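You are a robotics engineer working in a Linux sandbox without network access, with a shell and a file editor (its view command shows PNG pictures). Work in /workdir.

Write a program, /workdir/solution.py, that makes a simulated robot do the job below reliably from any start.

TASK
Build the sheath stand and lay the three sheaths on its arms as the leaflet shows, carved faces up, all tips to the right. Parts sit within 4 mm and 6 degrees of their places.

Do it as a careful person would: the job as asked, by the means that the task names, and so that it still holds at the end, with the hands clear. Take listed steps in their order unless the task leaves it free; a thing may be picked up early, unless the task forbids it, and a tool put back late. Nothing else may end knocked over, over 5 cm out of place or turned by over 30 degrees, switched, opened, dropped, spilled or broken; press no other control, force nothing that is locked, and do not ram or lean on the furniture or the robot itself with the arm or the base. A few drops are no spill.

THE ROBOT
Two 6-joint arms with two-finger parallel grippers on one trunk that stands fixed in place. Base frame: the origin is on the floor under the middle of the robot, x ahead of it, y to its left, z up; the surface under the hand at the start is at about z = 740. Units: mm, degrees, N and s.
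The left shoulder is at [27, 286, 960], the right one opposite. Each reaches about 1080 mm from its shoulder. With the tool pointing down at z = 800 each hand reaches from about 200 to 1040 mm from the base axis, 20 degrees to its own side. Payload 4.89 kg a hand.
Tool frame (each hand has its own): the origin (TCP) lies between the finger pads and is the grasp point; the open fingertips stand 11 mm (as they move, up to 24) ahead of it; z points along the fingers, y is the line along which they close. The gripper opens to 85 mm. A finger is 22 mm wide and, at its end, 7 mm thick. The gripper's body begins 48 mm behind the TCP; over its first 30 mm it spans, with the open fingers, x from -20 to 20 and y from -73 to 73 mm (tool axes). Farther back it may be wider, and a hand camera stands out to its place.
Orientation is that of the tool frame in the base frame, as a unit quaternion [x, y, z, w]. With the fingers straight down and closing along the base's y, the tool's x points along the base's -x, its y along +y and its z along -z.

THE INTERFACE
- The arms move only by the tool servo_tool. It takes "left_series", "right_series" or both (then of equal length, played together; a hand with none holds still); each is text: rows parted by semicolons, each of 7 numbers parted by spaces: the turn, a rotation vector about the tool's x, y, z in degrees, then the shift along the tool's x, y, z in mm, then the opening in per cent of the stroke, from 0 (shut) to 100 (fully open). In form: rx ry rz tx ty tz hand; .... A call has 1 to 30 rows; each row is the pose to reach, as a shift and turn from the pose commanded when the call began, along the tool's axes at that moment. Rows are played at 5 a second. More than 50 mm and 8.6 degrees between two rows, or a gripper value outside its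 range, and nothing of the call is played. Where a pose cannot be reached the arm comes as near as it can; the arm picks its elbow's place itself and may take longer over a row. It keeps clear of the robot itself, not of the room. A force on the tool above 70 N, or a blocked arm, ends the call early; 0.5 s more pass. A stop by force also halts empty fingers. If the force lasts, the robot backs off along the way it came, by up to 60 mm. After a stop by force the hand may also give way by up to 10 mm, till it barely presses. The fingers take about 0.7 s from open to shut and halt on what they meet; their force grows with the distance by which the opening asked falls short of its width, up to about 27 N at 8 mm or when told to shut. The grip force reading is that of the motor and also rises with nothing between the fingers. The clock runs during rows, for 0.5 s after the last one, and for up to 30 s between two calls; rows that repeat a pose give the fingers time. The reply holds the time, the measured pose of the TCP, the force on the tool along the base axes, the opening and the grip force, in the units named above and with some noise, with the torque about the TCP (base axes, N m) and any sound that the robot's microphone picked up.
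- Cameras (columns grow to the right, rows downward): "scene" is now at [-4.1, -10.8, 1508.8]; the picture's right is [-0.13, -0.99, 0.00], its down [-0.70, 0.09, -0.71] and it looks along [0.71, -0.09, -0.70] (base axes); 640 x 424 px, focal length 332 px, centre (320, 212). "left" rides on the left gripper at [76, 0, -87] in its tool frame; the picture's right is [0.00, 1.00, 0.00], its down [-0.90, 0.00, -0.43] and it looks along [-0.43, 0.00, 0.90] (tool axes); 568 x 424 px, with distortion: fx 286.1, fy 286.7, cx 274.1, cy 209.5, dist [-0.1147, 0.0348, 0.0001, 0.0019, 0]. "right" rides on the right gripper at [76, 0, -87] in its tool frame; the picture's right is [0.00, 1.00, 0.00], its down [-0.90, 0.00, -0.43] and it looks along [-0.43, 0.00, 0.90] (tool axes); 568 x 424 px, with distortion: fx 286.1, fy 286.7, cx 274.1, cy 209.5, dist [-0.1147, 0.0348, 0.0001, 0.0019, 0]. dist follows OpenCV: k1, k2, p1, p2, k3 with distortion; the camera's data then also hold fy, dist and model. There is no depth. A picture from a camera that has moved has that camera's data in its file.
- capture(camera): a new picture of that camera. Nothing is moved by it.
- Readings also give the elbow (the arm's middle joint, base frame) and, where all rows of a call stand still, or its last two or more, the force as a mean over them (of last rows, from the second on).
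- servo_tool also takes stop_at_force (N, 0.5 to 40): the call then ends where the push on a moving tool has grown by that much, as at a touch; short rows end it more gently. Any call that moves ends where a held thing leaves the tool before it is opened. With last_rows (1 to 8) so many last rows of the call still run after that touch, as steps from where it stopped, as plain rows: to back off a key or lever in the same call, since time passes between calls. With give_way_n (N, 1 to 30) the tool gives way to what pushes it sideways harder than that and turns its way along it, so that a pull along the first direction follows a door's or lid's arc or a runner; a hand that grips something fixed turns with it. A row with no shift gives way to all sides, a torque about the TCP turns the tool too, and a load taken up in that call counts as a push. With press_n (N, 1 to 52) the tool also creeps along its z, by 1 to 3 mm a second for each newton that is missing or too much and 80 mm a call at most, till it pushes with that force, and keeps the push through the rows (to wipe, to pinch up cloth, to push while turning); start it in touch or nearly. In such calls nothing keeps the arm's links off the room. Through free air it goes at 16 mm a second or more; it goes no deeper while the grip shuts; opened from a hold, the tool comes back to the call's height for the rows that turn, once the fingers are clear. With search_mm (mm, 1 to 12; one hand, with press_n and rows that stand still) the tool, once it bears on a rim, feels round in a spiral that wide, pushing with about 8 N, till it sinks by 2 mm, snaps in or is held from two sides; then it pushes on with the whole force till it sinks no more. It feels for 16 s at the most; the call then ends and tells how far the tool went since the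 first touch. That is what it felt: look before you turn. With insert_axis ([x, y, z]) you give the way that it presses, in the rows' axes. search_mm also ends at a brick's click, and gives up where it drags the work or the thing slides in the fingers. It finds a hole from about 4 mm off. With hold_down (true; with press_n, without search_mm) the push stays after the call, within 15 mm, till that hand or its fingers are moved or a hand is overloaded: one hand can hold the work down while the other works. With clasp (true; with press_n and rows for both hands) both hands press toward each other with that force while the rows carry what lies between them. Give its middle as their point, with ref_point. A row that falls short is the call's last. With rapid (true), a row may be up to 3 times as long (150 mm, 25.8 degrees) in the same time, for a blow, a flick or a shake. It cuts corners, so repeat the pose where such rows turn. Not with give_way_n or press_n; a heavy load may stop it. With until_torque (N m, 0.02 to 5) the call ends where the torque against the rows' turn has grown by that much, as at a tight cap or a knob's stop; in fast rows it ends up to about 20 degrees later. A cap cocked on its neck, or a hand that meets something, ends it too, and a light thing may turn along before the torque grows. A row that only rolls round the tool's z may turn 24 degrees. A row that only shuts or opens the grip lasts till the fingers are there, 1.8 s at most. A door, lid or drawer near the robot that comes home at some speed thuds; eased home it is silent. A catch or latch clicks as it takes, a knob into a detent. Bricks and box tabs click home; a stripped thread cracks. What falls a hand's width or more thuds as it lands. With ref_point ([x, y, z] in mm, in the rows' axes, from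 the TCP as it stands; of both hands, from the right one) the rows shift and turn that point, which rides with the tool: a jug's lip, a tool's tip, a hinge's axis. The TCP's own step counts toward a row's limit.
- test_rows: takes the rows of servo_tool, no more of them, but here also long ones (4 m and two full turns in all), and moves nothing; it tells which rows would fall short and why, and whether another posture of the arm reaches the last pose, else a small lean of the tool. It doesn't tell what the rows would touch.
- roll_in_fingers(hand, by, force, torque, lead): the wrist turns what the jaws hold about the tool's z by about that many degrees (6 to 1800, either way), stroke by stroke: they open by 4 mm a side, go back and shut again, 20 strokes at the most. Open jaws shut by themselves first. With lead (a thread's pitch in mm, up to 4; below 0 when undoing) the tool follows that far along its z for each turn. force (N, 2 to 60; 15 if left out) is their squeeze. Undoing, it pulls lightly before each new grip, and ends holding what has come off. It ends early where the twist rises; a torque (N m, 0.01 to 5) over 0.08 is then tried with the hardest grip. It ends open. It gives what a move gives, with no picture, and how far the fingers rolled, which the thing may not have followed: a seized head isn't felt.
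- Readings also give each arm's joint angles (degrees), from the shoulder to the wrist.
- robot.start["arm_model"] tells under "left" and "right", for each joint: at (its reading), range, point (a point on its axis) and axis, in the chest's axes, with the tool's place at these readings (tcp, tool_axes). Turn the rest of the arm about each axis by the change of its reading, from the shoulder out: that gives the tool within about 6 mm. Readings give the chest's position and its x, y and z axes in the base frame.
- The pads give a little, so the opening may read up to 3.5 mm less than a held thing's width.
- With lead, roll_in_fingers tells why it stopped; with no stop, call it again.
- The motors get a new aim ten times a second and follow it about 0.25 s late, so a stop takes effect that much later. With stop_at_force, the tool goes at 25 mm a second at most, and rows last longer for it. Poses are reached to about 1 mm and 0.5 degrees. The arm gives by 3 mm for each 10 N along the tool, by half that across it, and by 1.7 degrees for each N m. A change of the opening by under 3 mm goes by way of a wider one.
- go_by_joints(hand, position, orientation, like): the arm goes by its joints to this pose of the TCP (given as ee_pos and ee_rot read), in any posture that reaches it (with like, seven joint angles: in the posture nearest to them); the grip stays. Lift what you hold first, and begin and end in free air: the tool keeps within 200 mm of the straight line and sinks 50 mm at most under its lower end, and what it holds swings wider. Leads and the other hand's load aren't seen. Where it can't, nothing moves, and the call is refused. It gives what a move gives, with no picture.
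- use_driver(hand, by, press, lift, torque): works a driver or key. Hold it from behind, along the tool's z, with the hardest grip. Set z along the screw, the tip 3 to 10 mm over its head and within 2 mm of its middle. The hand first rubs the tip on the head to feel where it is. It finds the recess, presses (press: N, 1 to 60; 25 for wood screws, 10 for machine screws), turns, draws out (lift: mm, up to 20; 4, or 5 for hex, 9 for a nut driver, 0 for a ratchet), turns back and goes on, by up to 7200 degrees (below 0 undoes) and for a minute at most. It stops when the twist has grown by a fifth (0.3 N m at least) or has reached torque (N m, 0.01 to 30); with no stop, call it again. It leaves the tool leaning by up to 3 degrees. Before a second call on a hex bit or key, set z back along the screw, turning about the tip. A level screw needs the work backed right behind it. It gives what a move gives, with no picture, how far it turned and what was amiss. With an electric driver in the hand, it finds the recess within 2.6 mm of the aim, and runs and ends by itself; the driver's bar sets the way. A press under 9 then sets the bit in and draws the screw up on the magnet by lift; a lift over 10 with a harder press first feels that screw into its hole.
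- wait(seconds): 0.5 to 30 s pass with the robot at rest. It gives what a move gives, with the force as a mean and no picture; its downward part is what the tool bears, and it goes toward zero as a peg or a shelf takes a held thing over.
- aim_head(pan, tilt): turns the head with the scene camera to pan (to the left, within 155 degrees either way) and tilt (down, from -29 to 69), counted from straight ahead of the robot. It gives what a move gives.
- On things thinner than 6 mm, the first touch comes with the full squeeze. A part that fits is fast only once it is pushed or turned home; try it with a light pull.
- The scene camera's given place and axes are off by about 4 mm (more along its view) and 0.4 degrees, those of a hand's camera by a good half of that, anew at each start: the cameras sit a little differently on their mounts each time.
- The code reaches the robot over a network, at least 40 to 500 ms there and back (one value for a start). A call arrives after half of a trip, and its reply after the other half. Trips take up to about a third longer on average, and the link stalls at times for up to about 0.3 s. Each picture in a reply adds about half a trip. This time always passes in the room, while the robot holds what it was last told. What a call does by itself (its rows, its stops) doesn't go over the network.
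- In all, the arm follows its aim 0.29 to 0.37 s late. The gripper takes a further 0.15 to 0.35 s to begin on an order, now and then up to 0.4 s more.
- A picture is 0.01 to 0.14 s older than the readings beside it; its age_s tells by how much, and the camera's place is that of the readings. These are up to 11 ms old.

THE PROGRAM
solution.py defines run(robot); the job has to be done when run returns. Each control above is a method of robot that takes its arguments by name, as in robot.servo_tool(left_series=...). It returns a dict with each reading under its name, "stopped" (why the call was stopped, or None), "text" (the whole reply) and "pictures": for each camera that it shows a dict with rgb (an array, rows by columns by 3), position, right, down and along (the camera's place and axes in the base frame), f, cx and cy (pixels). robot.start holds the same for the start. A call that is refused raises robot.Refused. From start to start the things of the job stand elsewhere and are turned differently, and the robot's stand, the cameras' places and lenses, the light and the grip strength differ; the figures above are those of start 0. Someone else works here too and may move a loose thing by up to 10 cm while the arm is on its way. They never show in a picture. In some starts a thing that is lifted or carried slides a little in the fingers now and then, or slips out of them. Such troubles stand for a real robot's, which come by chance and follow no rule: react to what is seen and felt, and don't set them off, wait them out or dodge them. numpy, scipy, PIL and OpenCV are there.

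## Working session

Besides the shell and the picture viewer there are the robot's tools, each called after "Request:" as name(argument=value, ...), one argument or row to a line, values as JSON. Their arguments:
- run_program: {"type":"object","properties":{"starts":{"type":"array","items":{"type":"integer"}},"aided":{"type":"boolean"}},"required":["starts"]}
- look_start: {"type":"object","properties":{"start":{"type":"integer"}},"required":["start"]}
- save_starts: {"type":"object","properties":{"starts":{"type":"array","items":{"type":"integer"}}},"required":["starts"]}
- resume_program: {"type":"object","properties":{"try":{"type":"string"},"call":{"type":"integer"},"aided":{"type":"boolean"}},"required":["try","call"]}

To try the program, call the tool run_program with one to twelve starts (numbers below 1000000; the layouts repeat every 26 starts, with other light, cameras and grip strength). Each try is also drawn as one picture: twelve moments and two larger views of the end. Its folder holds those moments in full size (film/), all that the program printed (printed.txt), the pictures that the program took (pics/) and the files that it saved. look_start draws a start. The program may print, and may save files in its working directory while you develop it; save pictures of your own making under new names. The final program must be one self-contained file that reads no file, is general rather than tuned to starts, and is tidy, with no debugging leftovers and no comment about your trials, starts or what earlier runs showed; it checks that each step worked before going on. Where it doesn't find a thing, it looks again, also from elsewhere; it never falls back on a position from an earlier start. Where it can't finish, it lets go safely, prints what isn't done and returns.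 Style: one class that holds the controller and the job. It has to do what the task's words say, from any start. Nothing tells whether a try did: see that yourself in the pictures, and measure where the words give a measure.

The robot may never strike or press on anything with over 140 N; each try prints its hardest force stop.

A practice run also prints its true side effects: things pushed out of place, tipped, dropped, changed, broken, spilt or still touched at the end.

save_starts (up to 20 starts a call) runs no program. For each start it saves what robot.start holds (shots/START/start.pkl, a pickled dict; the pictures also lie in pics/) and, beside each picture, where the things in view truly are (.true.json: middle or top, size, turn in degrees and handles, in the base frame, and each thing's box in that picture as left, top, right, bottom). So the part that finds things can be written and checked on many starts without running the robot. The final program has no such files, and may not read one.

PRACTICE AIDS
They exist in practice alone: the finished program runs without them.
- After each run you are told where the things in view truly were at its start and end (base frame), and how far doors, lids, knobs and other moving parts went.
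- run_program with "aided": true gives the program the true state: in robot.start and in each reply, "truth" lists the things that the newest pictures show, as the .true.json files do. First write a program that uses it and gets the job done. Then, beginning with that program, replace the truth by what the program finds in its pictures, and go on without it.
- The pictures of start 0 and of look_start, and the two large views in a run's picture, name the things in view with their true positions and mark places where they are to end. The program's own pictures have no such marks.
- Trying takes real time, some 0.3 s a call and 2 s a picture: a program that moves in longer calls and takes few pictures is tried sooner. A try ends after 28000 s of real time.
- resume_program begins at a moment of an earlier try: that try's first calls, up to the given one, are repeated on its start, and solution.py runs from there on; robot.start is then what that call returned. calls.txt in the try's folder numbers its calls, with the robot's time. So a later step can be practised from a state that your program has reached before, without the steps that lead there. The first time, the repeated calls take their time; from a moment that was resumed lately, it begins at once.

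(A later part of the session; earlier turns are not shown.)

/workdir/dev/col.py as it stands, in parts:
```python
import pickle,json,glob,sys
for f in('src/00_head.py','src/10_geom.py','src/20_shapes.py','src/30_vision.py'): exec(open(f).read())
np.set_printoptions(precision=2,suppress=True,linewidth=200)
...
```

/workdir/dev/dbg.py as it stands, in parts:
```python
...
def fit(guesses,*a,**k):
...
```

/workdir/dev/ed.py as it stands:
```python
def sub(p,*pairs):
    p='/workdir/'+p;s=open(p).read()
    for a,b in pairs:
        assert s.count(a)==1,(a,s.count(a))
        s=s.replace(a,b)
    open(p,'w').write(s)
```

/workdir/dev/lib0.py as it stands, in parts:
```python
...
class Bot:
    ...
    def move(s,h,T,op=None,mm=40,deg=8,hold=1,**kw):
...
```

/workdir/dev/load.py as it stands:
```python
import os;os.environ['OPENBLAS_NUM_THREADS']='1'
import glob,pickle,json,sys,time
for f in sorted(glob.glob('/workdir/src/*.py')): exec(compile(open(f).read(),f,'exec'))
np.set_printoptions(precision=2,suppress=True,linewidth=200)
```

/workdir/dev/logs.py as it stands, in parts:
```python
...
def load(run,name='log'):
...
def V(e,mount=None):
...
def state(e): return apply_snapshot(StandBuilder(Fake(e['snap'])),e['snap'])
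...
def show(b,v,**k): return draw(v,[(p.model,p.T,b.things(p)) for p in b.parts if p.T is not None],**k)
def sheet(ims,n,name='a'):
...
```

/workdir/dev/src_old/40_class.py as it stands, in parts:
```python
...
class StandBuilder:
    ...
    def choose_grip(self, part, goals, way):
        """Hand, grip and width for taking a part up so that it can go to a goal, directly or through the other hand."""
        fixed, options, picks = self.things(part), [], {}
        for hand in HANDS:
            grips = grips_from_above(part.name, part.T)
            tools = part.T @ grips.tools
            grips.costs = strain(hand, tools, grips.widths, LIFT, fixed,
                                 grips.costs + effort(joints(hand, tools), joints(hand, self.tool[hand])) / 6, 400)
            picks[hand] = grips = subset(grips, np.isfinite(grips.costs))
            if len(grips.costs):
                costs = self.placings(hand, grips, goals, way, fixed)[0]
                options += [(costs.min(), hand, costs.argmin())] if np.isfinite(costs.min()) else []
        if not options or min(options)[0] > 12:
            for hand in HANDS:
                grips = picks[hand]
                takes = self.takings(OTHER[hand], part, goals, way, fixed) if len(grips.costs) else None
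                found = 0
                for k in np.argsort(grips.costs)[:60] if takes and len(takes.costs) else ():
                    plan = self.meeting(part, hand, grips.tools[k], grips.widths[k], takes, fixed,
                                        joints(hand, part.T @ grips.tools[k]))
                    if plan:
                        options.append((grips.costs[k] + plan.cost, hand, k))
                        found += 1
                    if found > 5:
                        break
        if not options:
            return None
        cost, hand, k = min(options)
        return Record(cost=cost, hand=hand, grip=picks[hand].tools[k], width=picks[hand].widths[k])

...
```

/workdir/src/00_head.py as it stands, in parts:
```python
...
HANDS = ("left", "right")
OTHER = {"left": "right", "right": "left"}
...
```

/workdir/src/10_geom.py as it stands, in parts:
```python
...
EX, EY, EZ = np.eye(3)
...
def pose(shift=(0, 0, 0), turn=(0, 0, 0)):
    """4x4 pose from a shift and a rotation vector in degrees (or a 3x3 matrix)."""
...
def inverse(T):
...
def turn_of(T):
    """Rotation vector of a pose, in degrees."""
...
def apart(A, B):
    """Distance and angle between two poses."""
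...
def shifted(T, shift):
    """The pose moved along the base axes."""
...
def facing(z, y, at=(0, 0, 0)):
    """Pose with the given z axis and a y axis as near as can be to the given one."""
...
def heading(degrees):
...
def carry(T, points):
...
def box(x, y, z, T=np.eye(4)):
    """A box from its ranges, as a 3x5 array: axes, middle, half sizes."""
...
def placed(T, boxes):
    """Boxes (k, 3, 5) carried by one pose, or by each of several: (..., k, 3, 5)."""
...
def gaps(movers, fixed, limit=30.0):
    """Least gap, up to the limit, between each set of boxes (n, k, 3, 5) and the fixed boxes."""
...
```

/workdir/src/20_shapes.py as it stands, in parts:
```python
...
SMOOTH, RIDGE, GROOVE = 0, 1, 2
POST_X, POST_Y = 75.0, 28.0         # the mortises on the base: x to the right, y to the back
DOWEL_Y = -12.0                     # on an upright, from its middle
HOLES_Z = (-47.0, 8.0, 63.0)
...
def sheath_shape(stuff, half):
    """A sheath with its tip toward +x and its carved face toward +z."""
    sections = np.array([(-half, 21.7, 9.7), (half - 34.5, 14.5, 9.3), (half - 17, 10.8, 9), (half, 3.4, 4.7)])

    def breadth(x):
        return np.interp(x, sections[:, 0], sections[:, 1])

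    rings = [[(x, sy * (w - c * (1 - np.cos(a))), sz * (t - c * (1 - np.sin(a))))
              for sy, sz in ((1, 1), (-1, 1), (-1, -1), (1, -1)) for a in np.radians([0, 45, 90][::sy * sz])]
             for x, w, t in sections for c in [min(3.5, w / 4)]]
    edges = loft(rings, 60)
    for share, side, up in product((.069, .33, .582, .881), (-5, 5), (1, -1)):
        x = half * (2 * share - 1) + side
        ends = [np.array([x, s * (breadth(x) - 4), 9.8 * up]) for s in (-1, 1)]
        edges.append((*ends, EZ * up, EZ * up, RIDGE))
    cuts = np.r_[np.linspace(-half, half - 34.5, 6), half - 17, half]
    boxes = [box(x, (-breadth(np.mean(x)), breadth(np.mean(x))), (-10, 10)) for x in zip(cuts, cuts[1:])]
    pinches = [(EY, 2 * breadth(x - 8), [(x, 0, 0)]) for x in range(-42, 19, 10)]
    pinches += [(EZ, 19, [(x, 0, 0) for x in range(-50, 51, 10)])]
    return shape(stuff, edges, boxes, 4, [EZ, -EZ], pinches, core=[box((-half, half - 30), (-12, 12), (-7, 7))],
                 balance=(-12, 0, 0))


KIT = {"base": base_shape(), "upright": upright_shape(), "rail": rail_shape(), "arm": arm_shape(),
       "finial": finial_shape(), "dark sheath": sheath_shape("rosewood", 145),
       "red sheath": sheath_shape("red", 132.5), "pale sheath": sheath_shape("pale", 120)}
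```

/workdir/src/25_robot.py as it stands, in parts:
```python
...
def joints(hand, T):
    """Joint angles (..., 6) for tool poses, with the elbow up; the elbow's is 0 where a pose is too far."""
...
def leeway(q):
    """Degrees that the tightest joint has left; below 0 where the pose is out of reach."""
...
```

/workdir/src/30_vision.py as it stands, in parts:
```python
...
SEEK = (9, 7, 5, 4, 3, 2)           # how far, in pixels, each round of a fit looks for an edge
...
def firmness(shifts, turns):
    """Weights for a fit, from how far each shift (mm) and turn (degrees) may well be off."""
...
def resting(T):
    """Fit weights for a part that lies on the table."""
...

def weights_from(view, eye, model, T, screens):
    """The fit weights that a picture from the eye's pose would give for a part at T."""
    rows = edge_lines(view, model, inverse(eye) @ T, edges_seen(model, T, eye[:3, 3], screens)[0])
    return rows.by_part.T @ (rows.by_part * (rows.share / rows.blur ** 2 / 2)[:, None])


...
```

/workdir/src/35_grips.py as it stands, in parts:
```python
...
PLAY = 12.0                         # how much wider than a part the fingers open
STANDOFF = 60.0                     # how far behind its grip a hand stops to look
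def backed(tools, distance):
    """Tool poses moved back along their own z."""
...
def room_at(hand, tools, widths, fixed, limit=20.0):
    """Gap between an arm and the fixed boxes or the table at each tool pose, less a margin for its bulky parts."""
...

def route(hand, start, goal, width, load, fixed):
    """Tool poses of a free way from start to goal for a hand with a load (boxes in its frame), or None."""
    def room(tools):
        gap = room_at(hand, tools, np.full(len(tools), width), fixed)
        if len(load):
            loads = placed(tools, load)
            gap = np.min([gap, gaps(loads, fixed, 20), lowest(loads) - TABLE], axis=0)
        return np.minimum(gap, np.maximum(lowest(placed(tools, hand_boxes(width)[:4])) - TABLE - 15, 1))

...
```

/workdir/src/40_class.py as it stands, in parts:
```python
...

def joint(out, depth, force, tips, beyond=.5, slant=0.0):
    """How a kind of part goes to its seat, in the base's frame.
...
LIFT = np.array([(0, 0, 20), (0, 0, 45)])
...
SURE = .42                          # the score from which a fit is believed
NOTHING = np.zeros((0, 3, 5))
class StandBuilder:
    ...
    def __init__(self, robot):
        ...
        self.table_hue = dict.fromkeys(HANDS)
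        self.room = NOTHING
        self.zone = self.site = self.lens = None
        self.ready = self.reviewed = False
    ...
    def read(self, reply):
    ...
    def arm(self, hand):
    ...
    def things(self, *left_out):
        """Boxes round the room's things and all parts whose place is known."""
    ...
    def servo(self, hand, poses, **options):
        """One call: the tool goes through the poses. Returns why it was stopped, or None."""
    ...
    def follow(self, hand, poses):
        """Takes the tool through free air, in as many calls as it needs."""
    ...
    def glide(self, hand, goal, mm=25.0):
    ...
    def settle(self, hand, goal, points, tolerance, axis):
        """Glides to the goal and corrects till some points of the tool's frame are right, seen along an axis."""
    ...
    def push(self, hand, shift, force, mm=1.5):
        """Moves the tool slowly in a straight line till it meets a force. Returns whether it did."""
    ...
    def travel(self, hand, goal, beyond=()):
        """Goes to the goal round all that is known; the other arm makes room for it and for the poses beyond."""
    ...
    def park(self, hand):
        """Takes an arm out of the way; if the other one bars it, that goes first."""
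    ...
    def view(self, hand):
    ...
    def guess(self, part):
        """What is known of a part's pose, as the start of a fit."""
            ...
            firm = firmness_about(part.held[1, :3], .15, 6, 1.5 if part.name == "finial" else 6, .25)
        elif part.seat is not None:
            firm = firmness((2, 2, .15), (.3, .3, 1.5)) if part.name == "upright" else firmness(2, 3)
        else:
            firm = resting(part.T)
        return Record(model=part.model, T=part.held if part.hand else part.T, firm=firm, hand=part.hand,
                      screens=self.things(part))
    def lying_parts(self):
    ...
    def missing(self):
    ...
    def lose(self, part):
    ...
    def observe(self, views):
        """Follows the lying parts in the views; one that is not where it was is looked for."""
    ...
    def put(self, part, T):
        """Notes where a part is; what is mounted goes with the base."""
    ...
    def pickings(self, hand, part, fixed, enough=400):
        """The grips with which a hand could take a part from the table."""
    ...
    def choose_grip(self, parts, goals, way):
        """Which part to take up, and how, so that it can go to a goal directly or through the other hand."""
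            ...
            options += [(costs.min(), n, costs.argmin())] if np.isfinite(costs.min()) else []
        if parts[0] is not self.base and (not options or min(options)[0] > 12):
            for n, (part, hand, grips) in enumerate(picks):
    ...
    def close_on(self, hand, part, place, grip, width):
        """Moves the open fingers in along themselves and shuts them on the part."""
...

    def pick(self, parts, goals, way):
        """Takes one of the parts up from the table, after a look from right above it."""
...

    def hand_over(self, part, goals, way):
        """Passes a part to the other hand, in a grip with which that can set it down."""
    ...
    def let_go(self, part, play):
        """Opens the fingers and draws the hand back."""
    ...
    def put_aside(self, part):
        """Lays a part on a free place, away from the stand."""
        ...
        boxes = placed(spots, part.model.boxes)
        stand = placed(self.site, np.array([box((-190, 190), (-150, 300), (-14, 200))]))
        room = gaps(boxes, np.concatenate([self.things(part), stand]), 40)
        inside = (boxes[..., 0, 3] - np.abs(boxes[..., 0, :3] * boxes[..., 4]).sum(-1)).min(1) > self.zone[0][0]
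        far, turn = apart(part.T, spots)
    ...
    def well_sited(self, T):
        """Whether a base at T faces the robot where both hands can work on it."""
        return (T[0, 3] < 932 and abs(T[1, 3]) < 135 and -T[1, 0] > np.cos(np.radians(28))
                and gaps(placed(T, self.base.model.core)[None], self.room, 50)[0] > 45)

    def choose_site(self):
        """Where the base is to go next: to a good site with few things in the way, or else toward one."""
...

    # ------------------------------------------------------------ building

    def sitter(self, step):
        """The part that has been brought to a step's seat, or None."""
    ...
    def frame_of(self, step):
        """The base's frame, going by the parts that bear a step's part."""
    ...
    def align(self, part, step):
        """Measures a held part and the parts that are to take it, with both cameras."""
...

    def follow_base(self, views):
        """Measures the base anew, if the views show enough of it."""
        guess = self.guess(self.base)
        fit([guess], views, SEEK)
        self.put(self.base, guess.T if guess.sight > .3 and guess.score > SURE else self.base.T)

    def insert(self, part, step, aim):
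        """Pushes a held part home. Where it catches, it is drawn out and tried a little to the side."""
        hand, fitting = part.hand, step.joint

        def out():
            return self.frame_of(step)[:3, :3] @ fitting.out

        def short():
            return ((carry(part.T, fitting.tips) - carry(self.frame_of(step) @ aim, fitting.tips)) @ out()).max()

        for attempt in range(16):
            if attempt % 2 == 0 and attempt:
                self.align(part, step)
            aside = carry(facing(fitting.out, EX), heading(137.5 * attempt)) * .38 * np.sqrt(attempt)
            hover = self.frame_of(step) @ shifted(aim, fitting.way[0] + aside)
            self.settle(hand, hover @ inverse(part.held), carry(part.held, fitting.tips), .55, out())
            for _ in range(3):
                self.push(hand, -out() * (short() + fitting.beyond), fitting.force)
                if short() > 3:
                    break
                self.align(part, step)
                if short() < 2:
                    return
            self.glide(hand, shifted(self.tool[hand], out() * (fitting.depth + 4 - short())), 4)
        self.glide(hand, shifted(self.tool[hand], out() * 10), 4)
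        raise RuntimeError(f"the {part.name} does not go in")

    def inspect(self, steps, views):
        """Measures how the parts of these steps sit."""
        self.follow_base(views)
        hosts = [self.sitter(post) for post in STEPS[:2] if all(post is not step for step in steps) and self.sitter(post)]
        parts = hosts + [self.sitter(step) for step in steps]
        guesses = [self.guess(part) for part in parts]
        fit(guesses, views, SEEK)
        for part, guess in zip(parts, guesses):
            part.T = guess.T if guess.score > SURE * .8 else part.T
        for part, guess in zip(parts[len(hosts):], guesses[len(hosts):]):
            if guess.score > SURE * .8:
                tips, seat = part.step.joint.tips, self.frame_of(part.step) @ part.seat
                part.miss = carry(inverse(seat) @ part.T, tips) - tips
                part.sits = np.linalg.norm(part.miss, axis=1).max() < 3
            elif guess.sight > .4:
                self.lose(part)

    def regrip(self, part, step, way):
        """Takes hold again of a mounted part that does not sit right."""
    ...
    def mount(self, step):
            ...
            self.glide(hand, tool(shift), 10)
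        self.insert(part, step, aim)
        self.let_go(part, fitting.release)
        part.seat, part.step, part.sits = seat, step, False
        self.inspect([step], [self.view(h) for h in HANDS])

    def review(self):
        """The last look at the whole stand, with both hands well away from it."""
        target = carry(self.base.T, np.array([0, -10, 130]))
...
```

View /workdir/v/a.png

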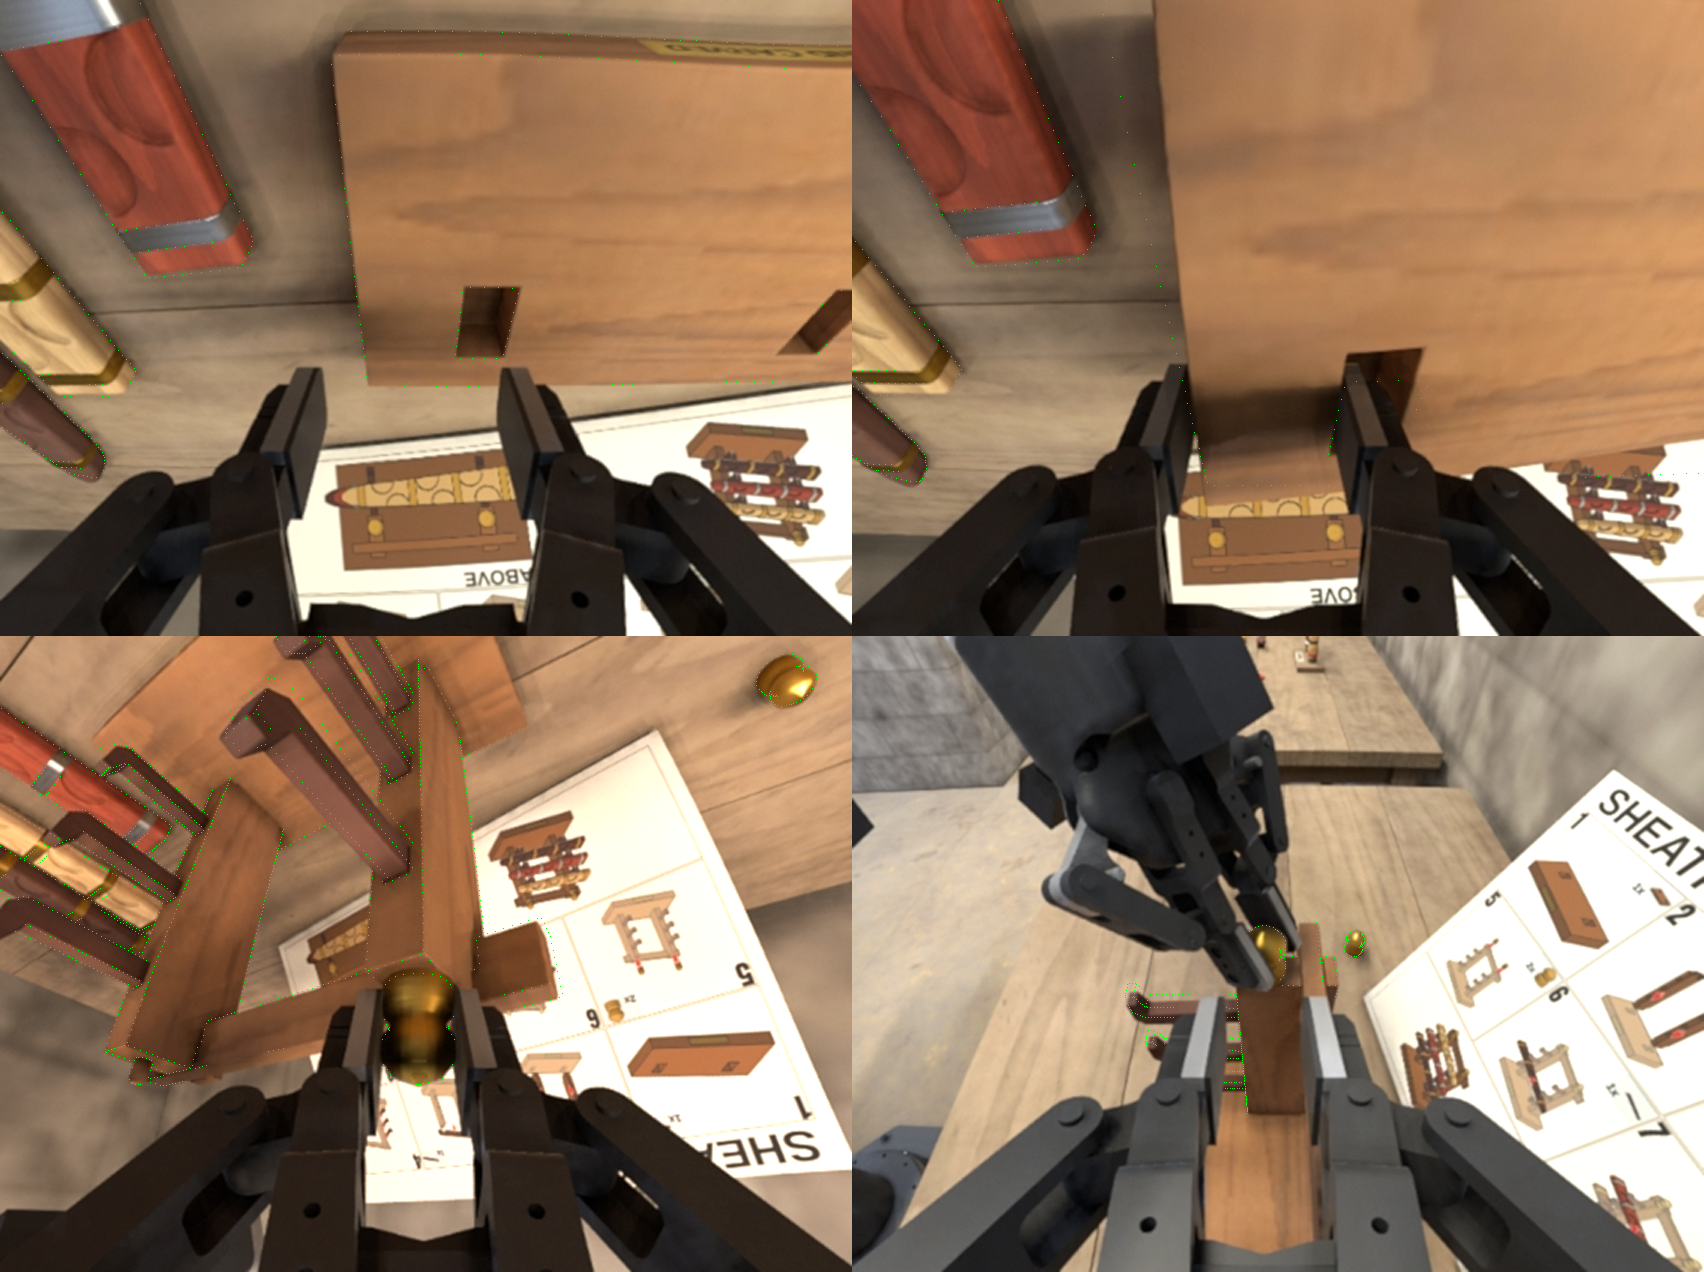

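```bash
cd /workdir && cat > dev/t.py <<'EOF'
exec(open('/workdir/dev/logs.py').read())
L=load('015')
b=state(L[101]);vs=[V(L[100]),V(L[101])]
g=b.guess(b.base);fit([g],vs,SEEK);print(g.score,g.sight,g.T[:3,3],turn_of(g.T),b.base.T[:3,3],turn_of(b.base.T))
# all pairs: base fit vs truth
for i in range(15,155):
    if L[i]['t']==L[i-1]['t']:
        b=state(L[i]);vs=[V(L[i-1]),V(L[i])];g=b.guess(b.base);g0=b.guess(b.base);fit([g],vs,SEEK);fit([g0],vs,(3,2))
        print(i,f'{g.score:.2f} {g.sight:.2f}',g.T[:2,3],turn_of(g.T)[2].round(2),f'| {g0.score:.2f}',g0.T[:2,3],turn_of(g0.T)[2].round(2))
EOF
python3 dev/t.py
```

```text
0.5310081984923792 0.3253968253968254 [877.48 -26.95 753.98] [  0.03  -0.06 -90.08] [877.19 -29.06 753.98] [  0.03  -0.06 -90.13]
16 0.75 0.63 [877.85 -31.4 ] -89.97 | 0.75 [877.87 -31.38] -89.98
18 0.82 0.60 [877.45 -31.35] -89.99 | 0.82 [877.46 -31.35] -89.99
20 0.80 0.60 [877.39 -31.12] -89.99 | 0.80 [877.39 -31.13] -89.99
23 0.74 0.36 [877.01 -31.83] -89.97 | 0.73 [877.15 -31.66] -90.01
25 0.86 0.66 [876.74 -30.64] -89.82 | 0.85 [876.98 -30.71] -89.94
27 0.88 0.55 [876.92 -30.85] -89.92 | 0.87 [876.77 -30.81] -89.81
29 0.86 0.55 [876.72 -30.77] -89.83 | 0.87 [876.79 -30.78] -89.86
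32 0.82 0.45 [876.82 -32.05] -89.92 | 0.81 [876.81 -31.92] -89.9
34 0.65 0.35 [877.02 -31.28] -89.99 | 0.66 [876.97 -31.24] -89.97
36 0.65 0.35 [877.09 -31.41] -90.09 | 0.62 [877.01 -31.39] -90.03
38 0.67 0.35 [877.19 -31.6 ] -89.98 | 0.67 [877.18 -31.59] -89.99
40 0.68 0.35 [877.18 -31.55] -90.06 | 0.68 [877.18 -31.54] -90.06
42 0.67 0.35 [877.12 -31.43] -90.06 | 0.68 [877.12 -31.44] -90.06
44 0.68 0.35 [877.1  -31.48] -90.05 | 0.68 [877.1  -31.48] -90.05
46 0.67 0.35 [877.14 -31.42] -90.11 | 0.66 [877.13 -31.43] -90.11
48 0.69 0.35 [877.09 -31.48] -90.09 | 0.68 [877.09 -31.48] -90.09
50 0.55 0.38 [876.82 -30.7 ] -90.23 | 0.67 [876.94 -30.62] -90.14
52 0.68 0.16 [876.85 -32.48] -90.16 | 0.63 [876.87 -32.24] -90.16
54 0.63 0.37 [877.03 -30.56] -90.02 | 0.62 [876.96 -30.6 ] -90.1
57 0.82 0.52 [877.16 -31.64] -90.02 | 0.74 [877.14 -30.79] -89.98
59 0.85 0.50 [877.33 -31.75] -90.02 | 0.85 [877.27 -31.73] -90.03
61 0.82 0.68 [877.34 -31.72] -90.01 | 0.82 [877.35 -31.73] -90.01
64 0.77 0.54 [877.18 -30.96] -90.02 | 0.78 [877.19 -31.01] -90.05
66 0.85 0.55 [877.26 -31.06] -90.06 | 0.84 [877.24 -31.05] -90.05
68 0.86 0.63 [877.31 -31.05] -90.04 | 0.86 [877.31 -31.05] -90.04
71 0.86 0.64 [877.38 -31.18] -89.99 | 0.85 [877.38 -31.16] -89.99
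73 0.86 0.63 [877.35 -31.37] -90.0 | 0.86 [877.35 -31.36] -90.0
75 0.85 0.72 [877.37 -31.33] -90.03 | 0.85 [877.37 -31.34] -90.03
78 0.81 0.71 [877.32 -31.26] -90.05 | 0.81 [877.34 -31.28] -90.04
80 0.82 0.70 [877.44 -30.99] -90.03 | 0.83 [877.43 -31.02] -90.03
82 0.81 0.71 [877.19 -31.11] -90.05 | 0.81 [877.23 -31.1 ] -90.05
85 0.76 0.70 [877.27 -31.09] -90.01 | 0.76 [877.27 -31.1 ] -90.01
87 0.79 0.71 [877.17 -31.08] -89.98 | 0.78 [877.17 -31.09] -89.98
89 0.80 0.73 [877.36 -31.09] -89.97 | 0.80 [877.35 -31.09] -89.97
92 0.76 0.67 [877.45 -30.91] -90.03 | 0.76 [877.44 -30.92] -90.03
94 0.78 0.71 [877.22 -30.88] -90.02 | 0.78 [877.26 -30.88] -90.02
96 0.73 0.73 [876.95 -30.9 ] -89.99 | 0.73 [877.02 -30.89] -90.02
99 0.66 0.33 [877.19 -29.06] -90.13 | 0.61 [877.18 -29.86] -90.15
101 0.53 0.33 [877.48 -26.95] -90.08 | 0.57 [877.5  -29.38] -90.04
105 0.80 0.67 [876.64 -31.71] -90.06 | 0.74 [876.7  -29.96] -90.07
107 0.73 0.71 [876.82 -30.57] -90.03 | 0.58 [876.87 -27.95] -90.06
109 0.79 0.49 [877.43 -31.98] -89.77 | 0.72 [877.27 -30.31] -89.71
112 0.69 0.25 [878.   -32.37] -90.29 | 0.61 [877.38 -32.1 ] -90.24
114 0.73 0.25 [878.15 -32.13] -90.07 | 0.72 [877.78 -32.1 ] -90.16
116 0.72 0.25 [878.12 -32.05] -90.08 | 0.69 [877.53 -32.04] -90.22
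118 0.67 0.28 [877.65 -32.02] -90.35 | 0.64 [877.3  -31.92] -90.11
121 0.78 0.34 [877.72 -31.3 ] -89.91 | 0.77 [877.64 -31.34] -89.93
123 0.76 0.40 [877.81 -31.57] -89.89 | 0.80 [877.8  -31.51] -89.9
125 0.79 0.37 [877.75 -31.47] -89.95 | 0.79 [877.76 -31.48] -89.95
128 0.79 0.27 [877.79 -31.02] -89.93 | 0.79 [877.78 -31.04] -89.92
130 0.66 0.39 [878.23 -31.76] -89.7 | 0.64 [877.89 -31.66] -89.88
132 0.77 0.27 [877.73 -31.57] -89.88 | 0.74 [877.9 -31.5] -89.77
134 0.76 0.39 [877.54 -30.07] -90.04 | 0.76 [877.74 -31.05] -89.95
137 0.85 0.27 [877.28 -31.12] -90.01 | 0.83 [877.42 -30.95] -90.12
139 0.71 0.34 [877.91 -30.35] -89.87 | 0.70 [877.75 -30.17] -89.95
141 0.71 0.29 [877.74 -30.67] -90.02 | 0.72 [877.69 -30.6 ] -89.95
143 0.78 0.28 [877.74 -30.45] -89.9 | 0.78 [877.77 -30.43] -89.88
146 0.76 0.15 [876.66 -30.6 ] -89.66 | 0.77 [877.02 -30.51] -89.74
148 0.80 0.37 [877.72 -30.87] -89.96 | 0.80 [877.75 -30.84] -89.95
150 0.80 0.17 [880.7  -30.78] -90.06 | 0.50 [877.6  -30.67] -89.89
152 0.64 0.23 [879.33 -31.18] -90.9 | 0.73 [877.6  -30.52] -89.88
154 0.81 0.65 [877.31 -31.06] -90.0 | 0.81 [877.4  -31.05] -90.0
```

```bash
cd /workdir && cat > dev/t.py <<'EOF'
exec(open('/workdir/dev/logs.py').read())
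L=load('015')
ims=[]
for i in (127,128,133,134,153,154):
    b=state(L[i]);v=V(L[i])
    if i>130:
        for p in b.parts:
            if 'sheath' in p.name and p.step is not None:
                t=[t for t in L[i]['truth'] if t['name'].startswith(p.name[:3])][0];p.T=pose(t['centre'],EZ*t['yaw'])@pose(turn=EX*2)
    ims.append(show(b,v,scale=1.5,gain=1.3))
sheet(ims,2)
EOF
python3 dev/t.py
```

```text
(no output)
```

View /workdir/v/a.png

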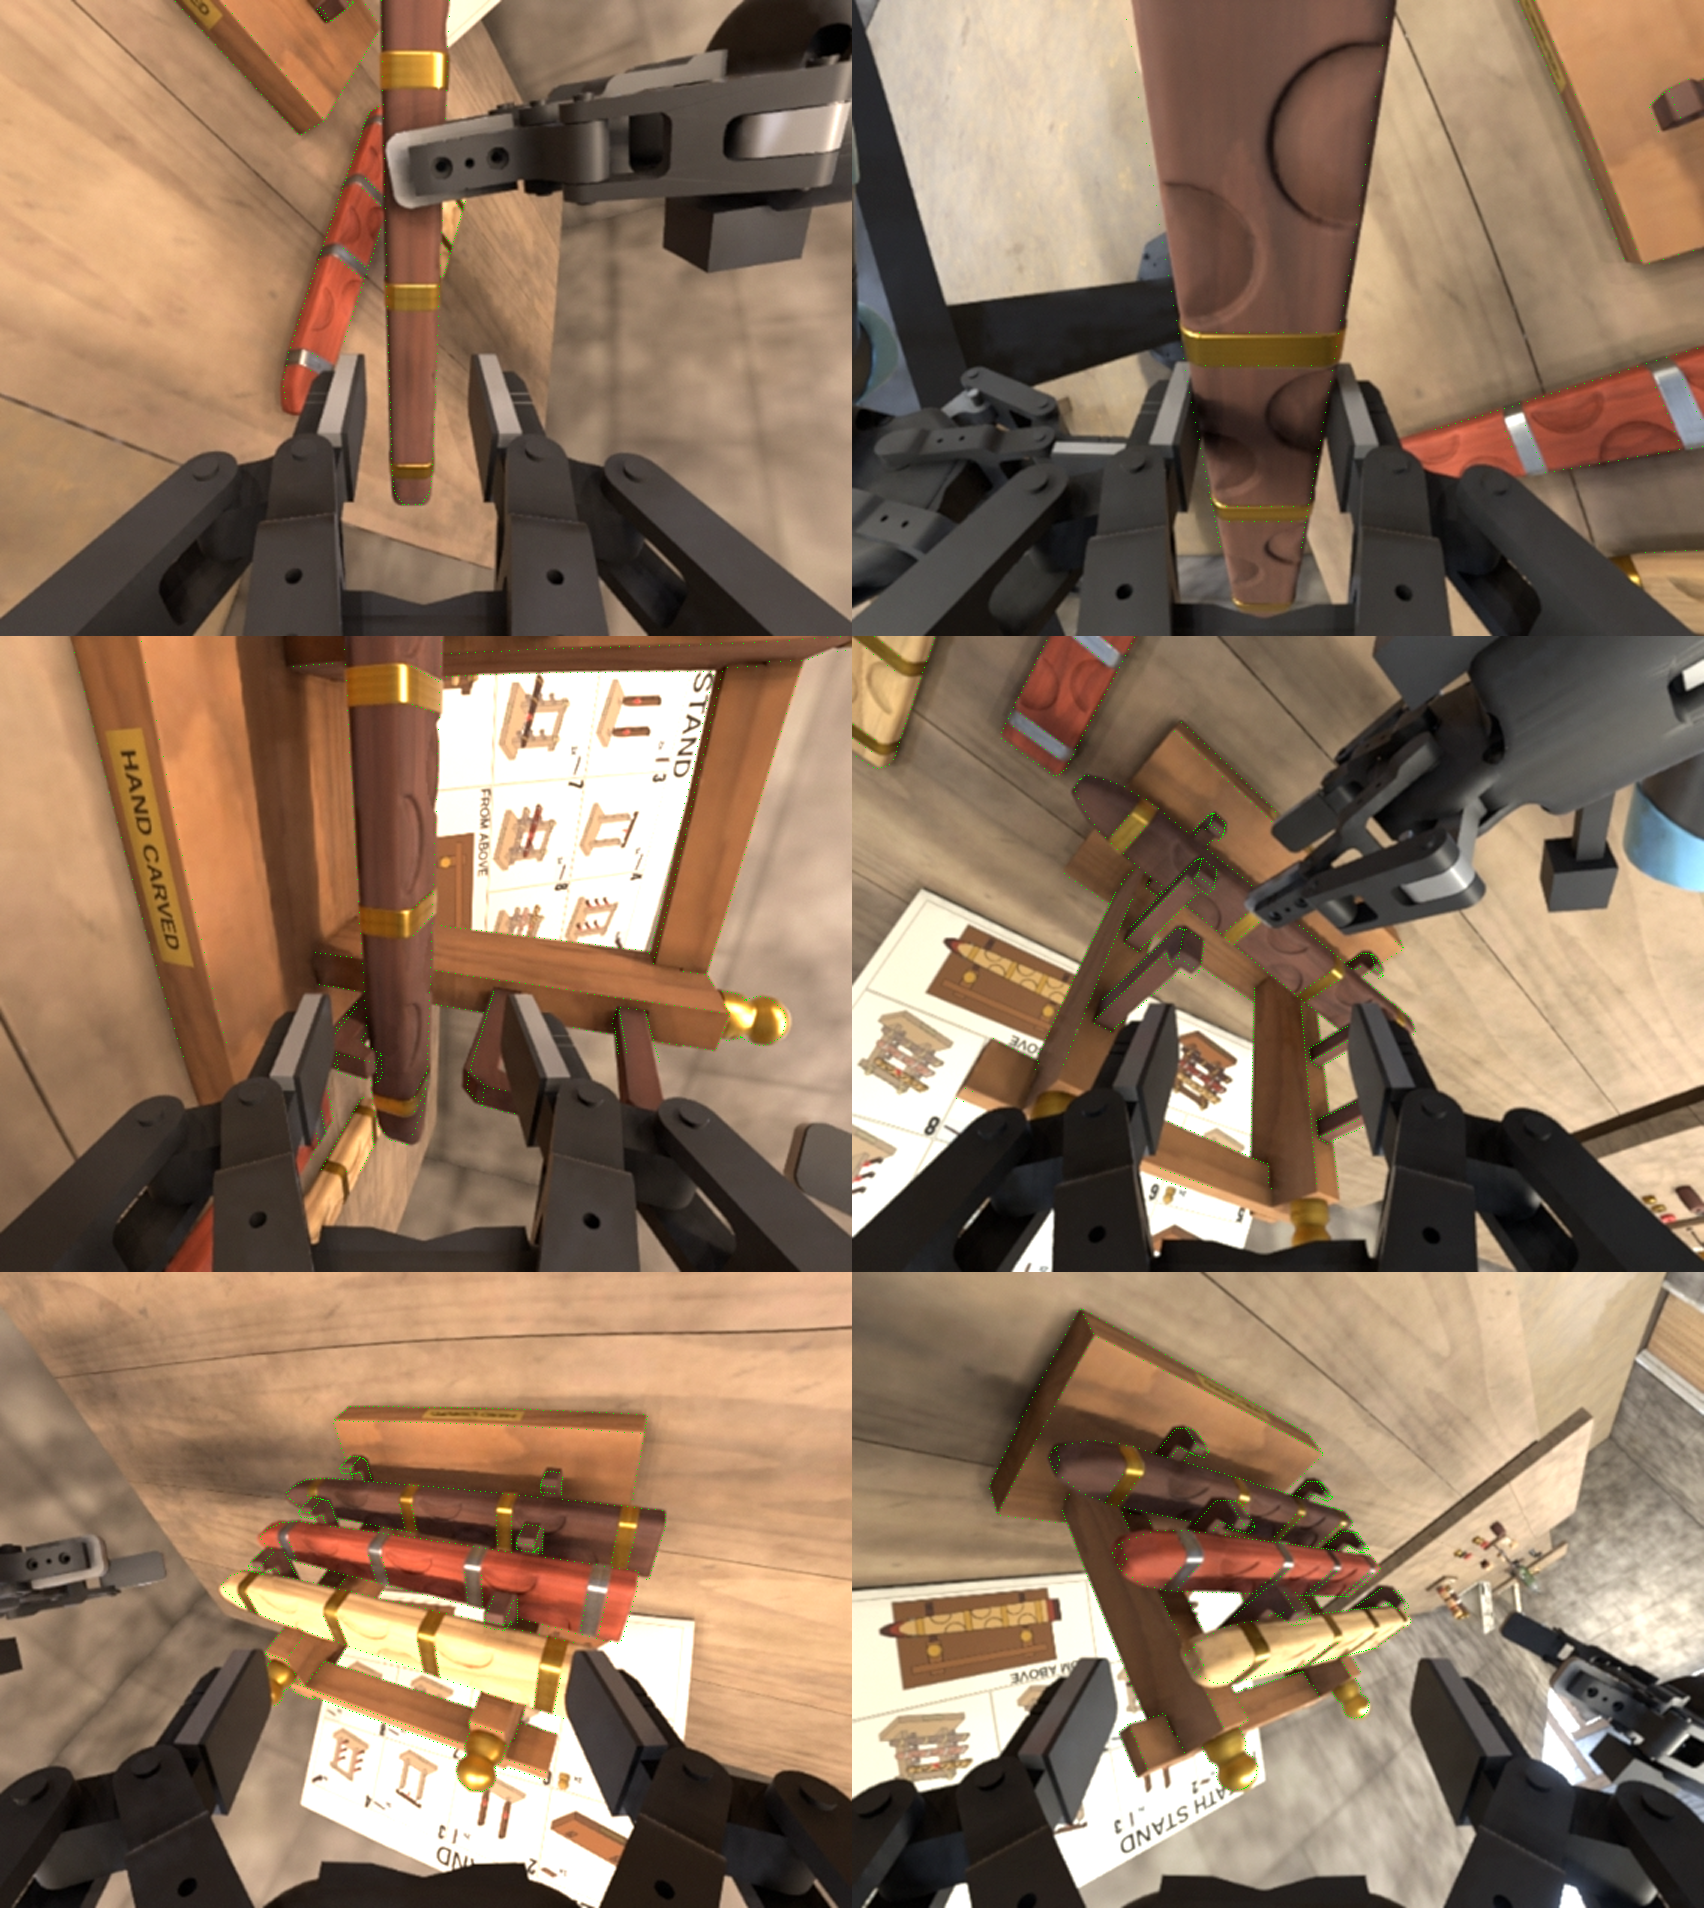

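```bash
cd /workdir && cat > /tmp/p.py <<'EOF'
exec(open('/workdir/dev/ed.py').read())
def swap(path,a,b,new):
    s=open('/workdir/'+path).read();i=s.index(a);j=s.index(b,i);open('/workdir/'+path,'w').write(s[:i]+new+s[j:])
C='src/40_class.py'
sub('src/30_vision.py',('''def weights_from(view''','''def refit(guess, views, starts=()):
    """The guess fitted close to where it is, unless it fits clearly better farther off or from another start."""
    rivals = [Record(**{**vars(guess), "T": T}) for T in (guess.T, *starts)]
    fit([guess], views, (3, 3, 2, 2))
    fit(rivals if guess.score < .6 else rivals[:1], views, SEEK)
    return max([guess] + rivals[:None if guess.score < .6 else 1], key=lambda one: one.score - .06 * (one is not guess))


def weights_from(view'''))
sub('src/35_grips.py',('''def route(hand,''','''def slides(T, moves, count):
    """Poses (n, count, 4, 4) of a part that slides from T by each move (x, y, turn); the shift is done early."""
    shares = np.linspace(0, 1, count)
    turns = Rotation.from_rotvec(np.outer(moves[:, 2, None] * shares, EZ), degrees=True).as_matrix()
    poses = np.tile(T, (len(moves), count, 1, 1))
    poses[..., :3, :3] = turns.reshape(-1, count, 3, 3) @ T[:3, :3]
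    poses[..., :2, 3] += moves[:, None, :2] * np.minimum(2.5 * shares, 1)[:, None]
    return poses


def route(hand,'''))
sub('src/20_shapes.py',('''    for share, side, up in product((.069, .33, .582, .881), (-5, 5), (1, -1)):
        x = half * (2 * share - 1) + side
        ends = [np.array([x, s * (breadth(x) - 4), 9.8 * up]) for s in (-1, 1)]
        edges.append((*ends, EZ * up, EZ * up, RIDGE))
''','''    for share, side, out in product((.069, .33, .582, .881), (-5, 5), (1, -1)):
        x = half * (2 * share - 1) + side
        edges += [(*np.array([(x, s * (breadth(x) - 4), 9.8 * out) for s in (-1, 1)]), EZ * out, EZ * out, RIDGE),
                  (*np.array([(x, (breadth(x) + .2) * out, z) for z in (-6, 6)]), EY * out, EY * out, RIDGE)]
'''))
swap(C,'def joint(','LIFT =','''def joint(out, depth, force, tips, slack, beyond=.5, lean=np.eye(4), way=None, release=PLAY + 1):
    """How a kind of part goes to its seat, in the base's frame.

    out, depth: the way out of the joint, and how deep it is. force: the push that means it has caught.
    tips: the part's points that have to meet the joint. slack: how far it may shift and turn once it is in.
    beyond: how far it is pushed past its seat. lean: its pose in the hand at that time, from the seat.
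    way: the shifts by which it leaves the joint. release: how much the fingers open to let it go.
    """
    way = np.array([out * (depth + 3), out * (depth + 15)] if way is None else way)
    return Record(out=out, depth=depth, force=force, tips=np.array(tips, float), firm=firmness(*slack),
                  beyond=beyond, lean=lean, way=way, release=release)


ENDS = [(-POST_X, 0, 0), (POST_X, 0, 0)]
JOINTS = {"upright": joint(EZ, 20, 8, [(0, 0, -113)], ((2, 2, .15), (.3, .3, 1.5))),
          "rail": joint(EZ, 26, 5, ENDS, (2, 1)),
          "arm": joint(-EY, 20.5, 2, [(0, 42.7, -5.6)], (2, 3), 1.0),
          "finial": joint(EZ, 11.5, 4, [(0, 0, -14.5)], (2, 3)),
          "sheath": joint(EZ, 0, 1.5, ENDS, ((4, 4, .3), (1.5, .2, 3)), 2.0, pose((0, 5, 5.5), -EX * 18),
                          [(0, -24 * k, 3 + 6.5 * k) for k in range(4)], 31)}
POSTS = [pose((x, POST_Y, 107)) for x in (-POST_X, POST_X)]

# The leaflet's steps: the kind of part and its seat in the base's frame.
STEPS = [Record(name=name, seat=seat, joint=JOINTS[name.split()[-1]]) for name, seat in chain(
    [("upright", post) for post in POSTS],
    [("rail", pose((0, POST_Y + 14.1, 195.7)))],
    [("arm", post @ pose((0, -49.3, z + 5.6))) for z in HOLES_Z for post in POSTS],
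    [("finial", post @ pose((0, DOWEL_Y, 116.7))) for post in POSTS],
    [(name + " sheath", pose((0, -26, 121.2 + z))) for name, z in zip(("dark", "red", "pale"), HOLES_Z)])]

''')
sub(C,('''        elif part.seat is not None:
            firm = firmness((2, 2, .15), (.3, .3, 1.5)) if part.name == "upright" else firmness(2, 3)
        else:
            firm = resting(part.T)
''','''        else:
            firm = part.step.joint.firm if part.step else resting(part.T)
'''),("self.room = NOTHING\n","self.room = self.reserved = NOTHING\n"))
swap(C,'    def pick(self','    def hand_over(','''    def take(self, part, hand, grip, width):
        """Grips a lying part after a look from right above it. Returns False if that shows it has moved."""
        before = part.T
        self.opening[hand] = width + PLAY
        self.travel(hand, backed(before @ grip, STANDOFF), [before @ grip])
        self.observe([self.view(hand)])
        if self.missing():
            raise RuntimeError(f"the {self.missing()[0].name} is not where it was")
        if max(apart(before, part.T)) > 12 or room_at(hand, (part.T @ grip)[None], [width + PLAY], self.things(part))[0] < 0:
            return False
        self.close_on(hand, part, part.T, grip, width)
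        return True

    def pick(self, parts, goals, way):
        """Takes one of the parts up from the table."""
        for _ in range(4):
            part, hand, grip, width = self.choose_grip(parts, goals, way)
            if self.take(part, hand, grip, width):
                self.glide(hand, shifted(self.tool[hand], LIFT[-1]), 15)
                return part
        raise RuntimeError(f"the {parts[0].name} keeps moving")

    def check_hold(self, part, views):
        """Finds how a held part really lies in the fingers."""
        best = refit(self.guess(part), views, [pose((x, 0, z), EY * turn) @ part.held
                                               for x, z, turn in product((-6, 0, 6), (-6, 0, 6), (-8, 0, 8))])
        part.held, part.T = best.T, self.tool[part.hand] @ best.T
        return best.score

''')
sub(C,("if parts[0] is not self.base and (not options or min(options)[0] > 12):","if not options or min(options)[0] > 12:"),
("""        stand = placed(self.site, np.array([box((-190, 190), (-150, 300), (-14, 200))]))
        room = gaps(boxes, np.concatenate([self.things(part), stand]), 40)
""","""        room = gaps(boxes, np.concatenate([self.things(part), self.reserved]), 40)
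"""),("self.room, 50)[0] > 45)","self.room)[0] > 25)"))
swap(C,'    def choose_site(','    # ------------------------------------------------------------ building','''    def plan_slide(self):
        """How to slide the base to a good site, or else toward one, with few things in the way."""
        base = self.base
        turns = (np.arange(-200, 201, 10) - (turn_of(base.T)[2] + 90) % 10)
        moves = np.array(list(product(np.arange(800, 981, 15) - base.T[0, 3], np.arange(-120, 121, 20) - base.T[1, 3], turns)))
        poses = slides(base.T, moves, 11)
        boxes, sites = placed(poses, base.model.core)[:, :, 0], poses[:, -1]
        askew = np.degrees(np.arccos(np.clip(-sites[:, 1, 0], -1, 1)))
        costs = (np.abs(sites[:, 0, 3] - 860) / 60 + np.abs(sites[:, 1, 3]) / 100 + askew / 10 + np.abs(moves[:, 2]) / 200
                 + 30 * ((askew > 15) | (sites[:, 0, 3] > 925)))
        for part in self.lying_parts()[1:]:
            costs += grazes(boxes, placed(part.T, part.model.boxes)) * (3 + part.model.half.max() / 30)
        costs[grazes(boxes, self.room) | (gaps(boxes[:, -1:], self.room, 50) < 45)] = np.inf
        picks = [(hand, self.pickings(hand, base, self.things(base))) for hand in HANDS]
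        for k in np.argsort(costs)[:np.isfinite(costs).sum()]:
            for hand, grips in picks:
                tools = poses[k] @ grips.tools[:, None]
                q = joints(hand, np.concatenate([tools, backed(tools[:, -1:], STANDOFF)], 1))
                fits = (leeway(q).min(1) > 4) & (np.abs(np.diff(q, axis=1)).max((1, 2)) < 60)
                for n in sorted(np.nonzero(fits)[0], key=lambda n: grips.costs[n]):
                    if room_at(hand, tools[n], np.full(11, grips.widths[n] + PLAY), self.room).min() > 10:
                        return Record(move=moves[k], poses=poses[k], hand=hand, grip=grips.tools[n], width=grips.widths[n])
        raise RuntimeError("no way to slide the base")

    def slide_base(self, plan):
        """Pinches the base between a mortise and its end, and slides it over the table."""
        base, hand = self.base, plan.hand
        self.park(OTHER[hand])
        if self.take(base, hand, plan.grip, plan.width):
            count = 3 + int(max(np.linalg.norm(plan.move[:2]) / 4, abs(plan.move[2]) / 3))
            poses = slides(base.T, plan.move[None], count)[0]
            self.follow(hand, shifted(poses, EZ) @ inverse(base.held))
            self.let_go(base, PLAY + 1)
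            base.T = poses[-1]
            self.observe([self.view(hand)])

    def in_the_way(self, poses):
        """A lying part that bars the base's way, or that could not be taken up once the stand has grown; or None."""
        boxes = placed(poses, self.base.model.core)[:, 0]
        for part in self.lying_parts()[1:]:
            if grazes(boxes[None], placed(part.T, part.model.boxes))[0]:
                return part
            if self.well_sited(self.site) and apart(part.T, self.site)[0] < 330:
                last = max(k for k, step in enumerate(STEPS) if step.name == part.name)
                fixed = np.concatenate([self.room, boxes[-1:]] + [placed(self.site @ step.seat, KIT[step.name].boxes)
                                                                  for step in STEPS[:last]])
                if not any((self.pickings(hand, part, fixed, 10).costs < 6).any() for hand in HANDS):
                    return part
        return None

    def prepare_site(self):
        """Takes one step toward a base that faces the robot, with room to work round it."""
        plan = None if self.well_sited(self.base.T) else self.plan_slide()
        poses = plan.poses if plan else self.base.T[None]
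        self.site = poses[-1]
        self.reserved = np.concatenate([placed(poses, self.base.model.core)[:, 0],
                                        [box((-190, 190), (-150, 300), (-14, 200), self.site)]])
        part = self.in_the_way(poses)
        if part:
            self.put_aside(part)
        elif plan:
            self.slide_base(plan)
        else:
            self.ready = True

''')
sub('src/35_grips.py',('''def route(hand,''','''def grazes(ways, fixed):
    """Which ways, each a row of boxes, come near the fixed boxes, and nearer than they begin."""
    return gaps(ways, fixed, 20) < gaps(ways[:, :1], fixed, 20) - 2


def route(hand,'''))
swap(C,'    def follow_base(','    def inspect(','''    def follow_base(self, views):
        """Measures the base anew if the views show that it has moved, and takes all on it to be in its seat."""
        still, moved = self.guess(self.base), self.guess(self.base)
        still.firm = firmness(.08, .03)
        fit([still, moved], views, SEEK)
        self.put(self.base, moved.T if moved.sight > .3 and moved.score > max(still.score + .15, SURE) else self.base.T)

    def rock_in(self, part, step, aim):
        """Eases the rail off the uprights' tops into their slots: one lower edge first, up to the wall, then righted."""
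        hand, frame = part.hand, self.frame_of(step)

        def tool(side, y, z, tilt):
            edge = pose(aim[:3, 3] - EY * 6 * side)
            return frame @ edge @ pose((0, y * side, 13 + z), EX * tilt * side) @ inverse(edge) @ aim @ inverse(part.held)

        side = max((1, -1), key=lambda side: room_at(hand, tool(side, 2, 0, 10)[None], [part.width],
                                                     self.arm(OTHER[hand]), 60)[0])
        self.glide(hand, shifted(self.tool[hand], EZ * 3), 3)
        self.settle(hand, tool(side, 2, 3, 10), carry(part.held, step.joint.tips), .7, EZ)
        self.push(hand, -EZ * 5.5, 2.5)
        self.servo(hand, [tool(side, *row) for row in (
            (1, -1.8, 10), (0, -1.8, 10), (-1, -1.8, 10), (-2, -1.8, 10), (-2, -2.4, 9), (-2, -3, 8), (-2, -3.6, 6),
            (-1.5, -4.3, 4), (-1, -5, 2), (0, -6, 0), (0, -6, 0))], stop_at_force=6)

    def insert(self, part, step, aim):
        """Pushes a held part home. Where it catches, it is drawn out and tried a little to the side."""
        hand, fitting = part.hand, step.joint
        out = self.frame_of(step)[:3, :3] @ fitting.out

        def short():
            return ((carry(part.T, fitting.tips) - carry(self.frame_of(step) @ aim, fitting.tips)) @ out).max()

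        for attempt in range(14):
            if attempt % 2 == 0 and attempt:
                self.align(part, step)
            aside = carry(facing(fitting.out, EX), heading(137.5 * attempt)) * .38 * np.sqrt(attempt)
            hover = self.frame_of(step) @ shifted(aim, fitting.way[0] + aside)
            self.settle(hand, hover @ inverse(part.held), carry(part.held, fitting.tips), .55, out)
            for again in range(3):
                self.push(hand, -out * (short() + fitting.beyond), fitting.force)
                if step.name == "rail" and 8 < short() < 17 and not again:
                    self.rock_in(part, step, aim)
                    self.push(hand, -out * (short() + fitting.beyond), fitting.force)
                if short() > 3:
                    break
                self.align(part, step)
                if short() < 2:
                    return
            self.glide(hand, shifted(self.tool[hand], out * (fitting.depth + 4 - short())), 4)
        raise RuntimeError(f"the {part.name} does not go in")

''')
swap(C,'    def inspect(','    def regrip(','''    def inspect(self, steps, views):
        """Measures how the parts of these steps sit."""
        self.follow_base(views)
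        for step in [step for step in STEPS if self.sitter(step) and (step in steps or step.name == "upright")]:
            part = self.sitter(step)
            seat = self.frame_of(step) @ part.seat
            part.T = seat
            guess = refit(self.guess(part), views, [seat @ pose(shift) for shift in (*np.eye(3) * 5, *np.eye(3) * -5)])
            if guess.score > SURE * .8:
                part.T = guess.T
                part.miss = carry(inverse(seat) @ part.T, step.joint.tips) - step.joint.tips
                part.sits = part.sits and step not in steps or np.linalg.norm(part.miss, axis=1).max() < 3.2
            elif guess.sight > .4 and step in steps:
                self.lose(part)

''')
sub(C,('''        self.insert(part, step, aim)
        self.let_go''','''        try:
            self.insert(part, step, aim)
        except RuntimeError:
            for shift in fitting.way:
                self.glide(hand, tool(shift), 5)
            raise
        self.let_go'''))
sub(C,("(step in steps or step.name == \"upright\")]:","(step.name == \"upright\" or step in steps)]:"))
EOF
python3 /tmp/p.py; grep -n "Record(name=name, seat" src/40_class.py
```

```text
28:STEPS = [Record(name=name, seat=seat, joint=JOINTS[name.split()[-1]]) for name, seat in chain(
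```

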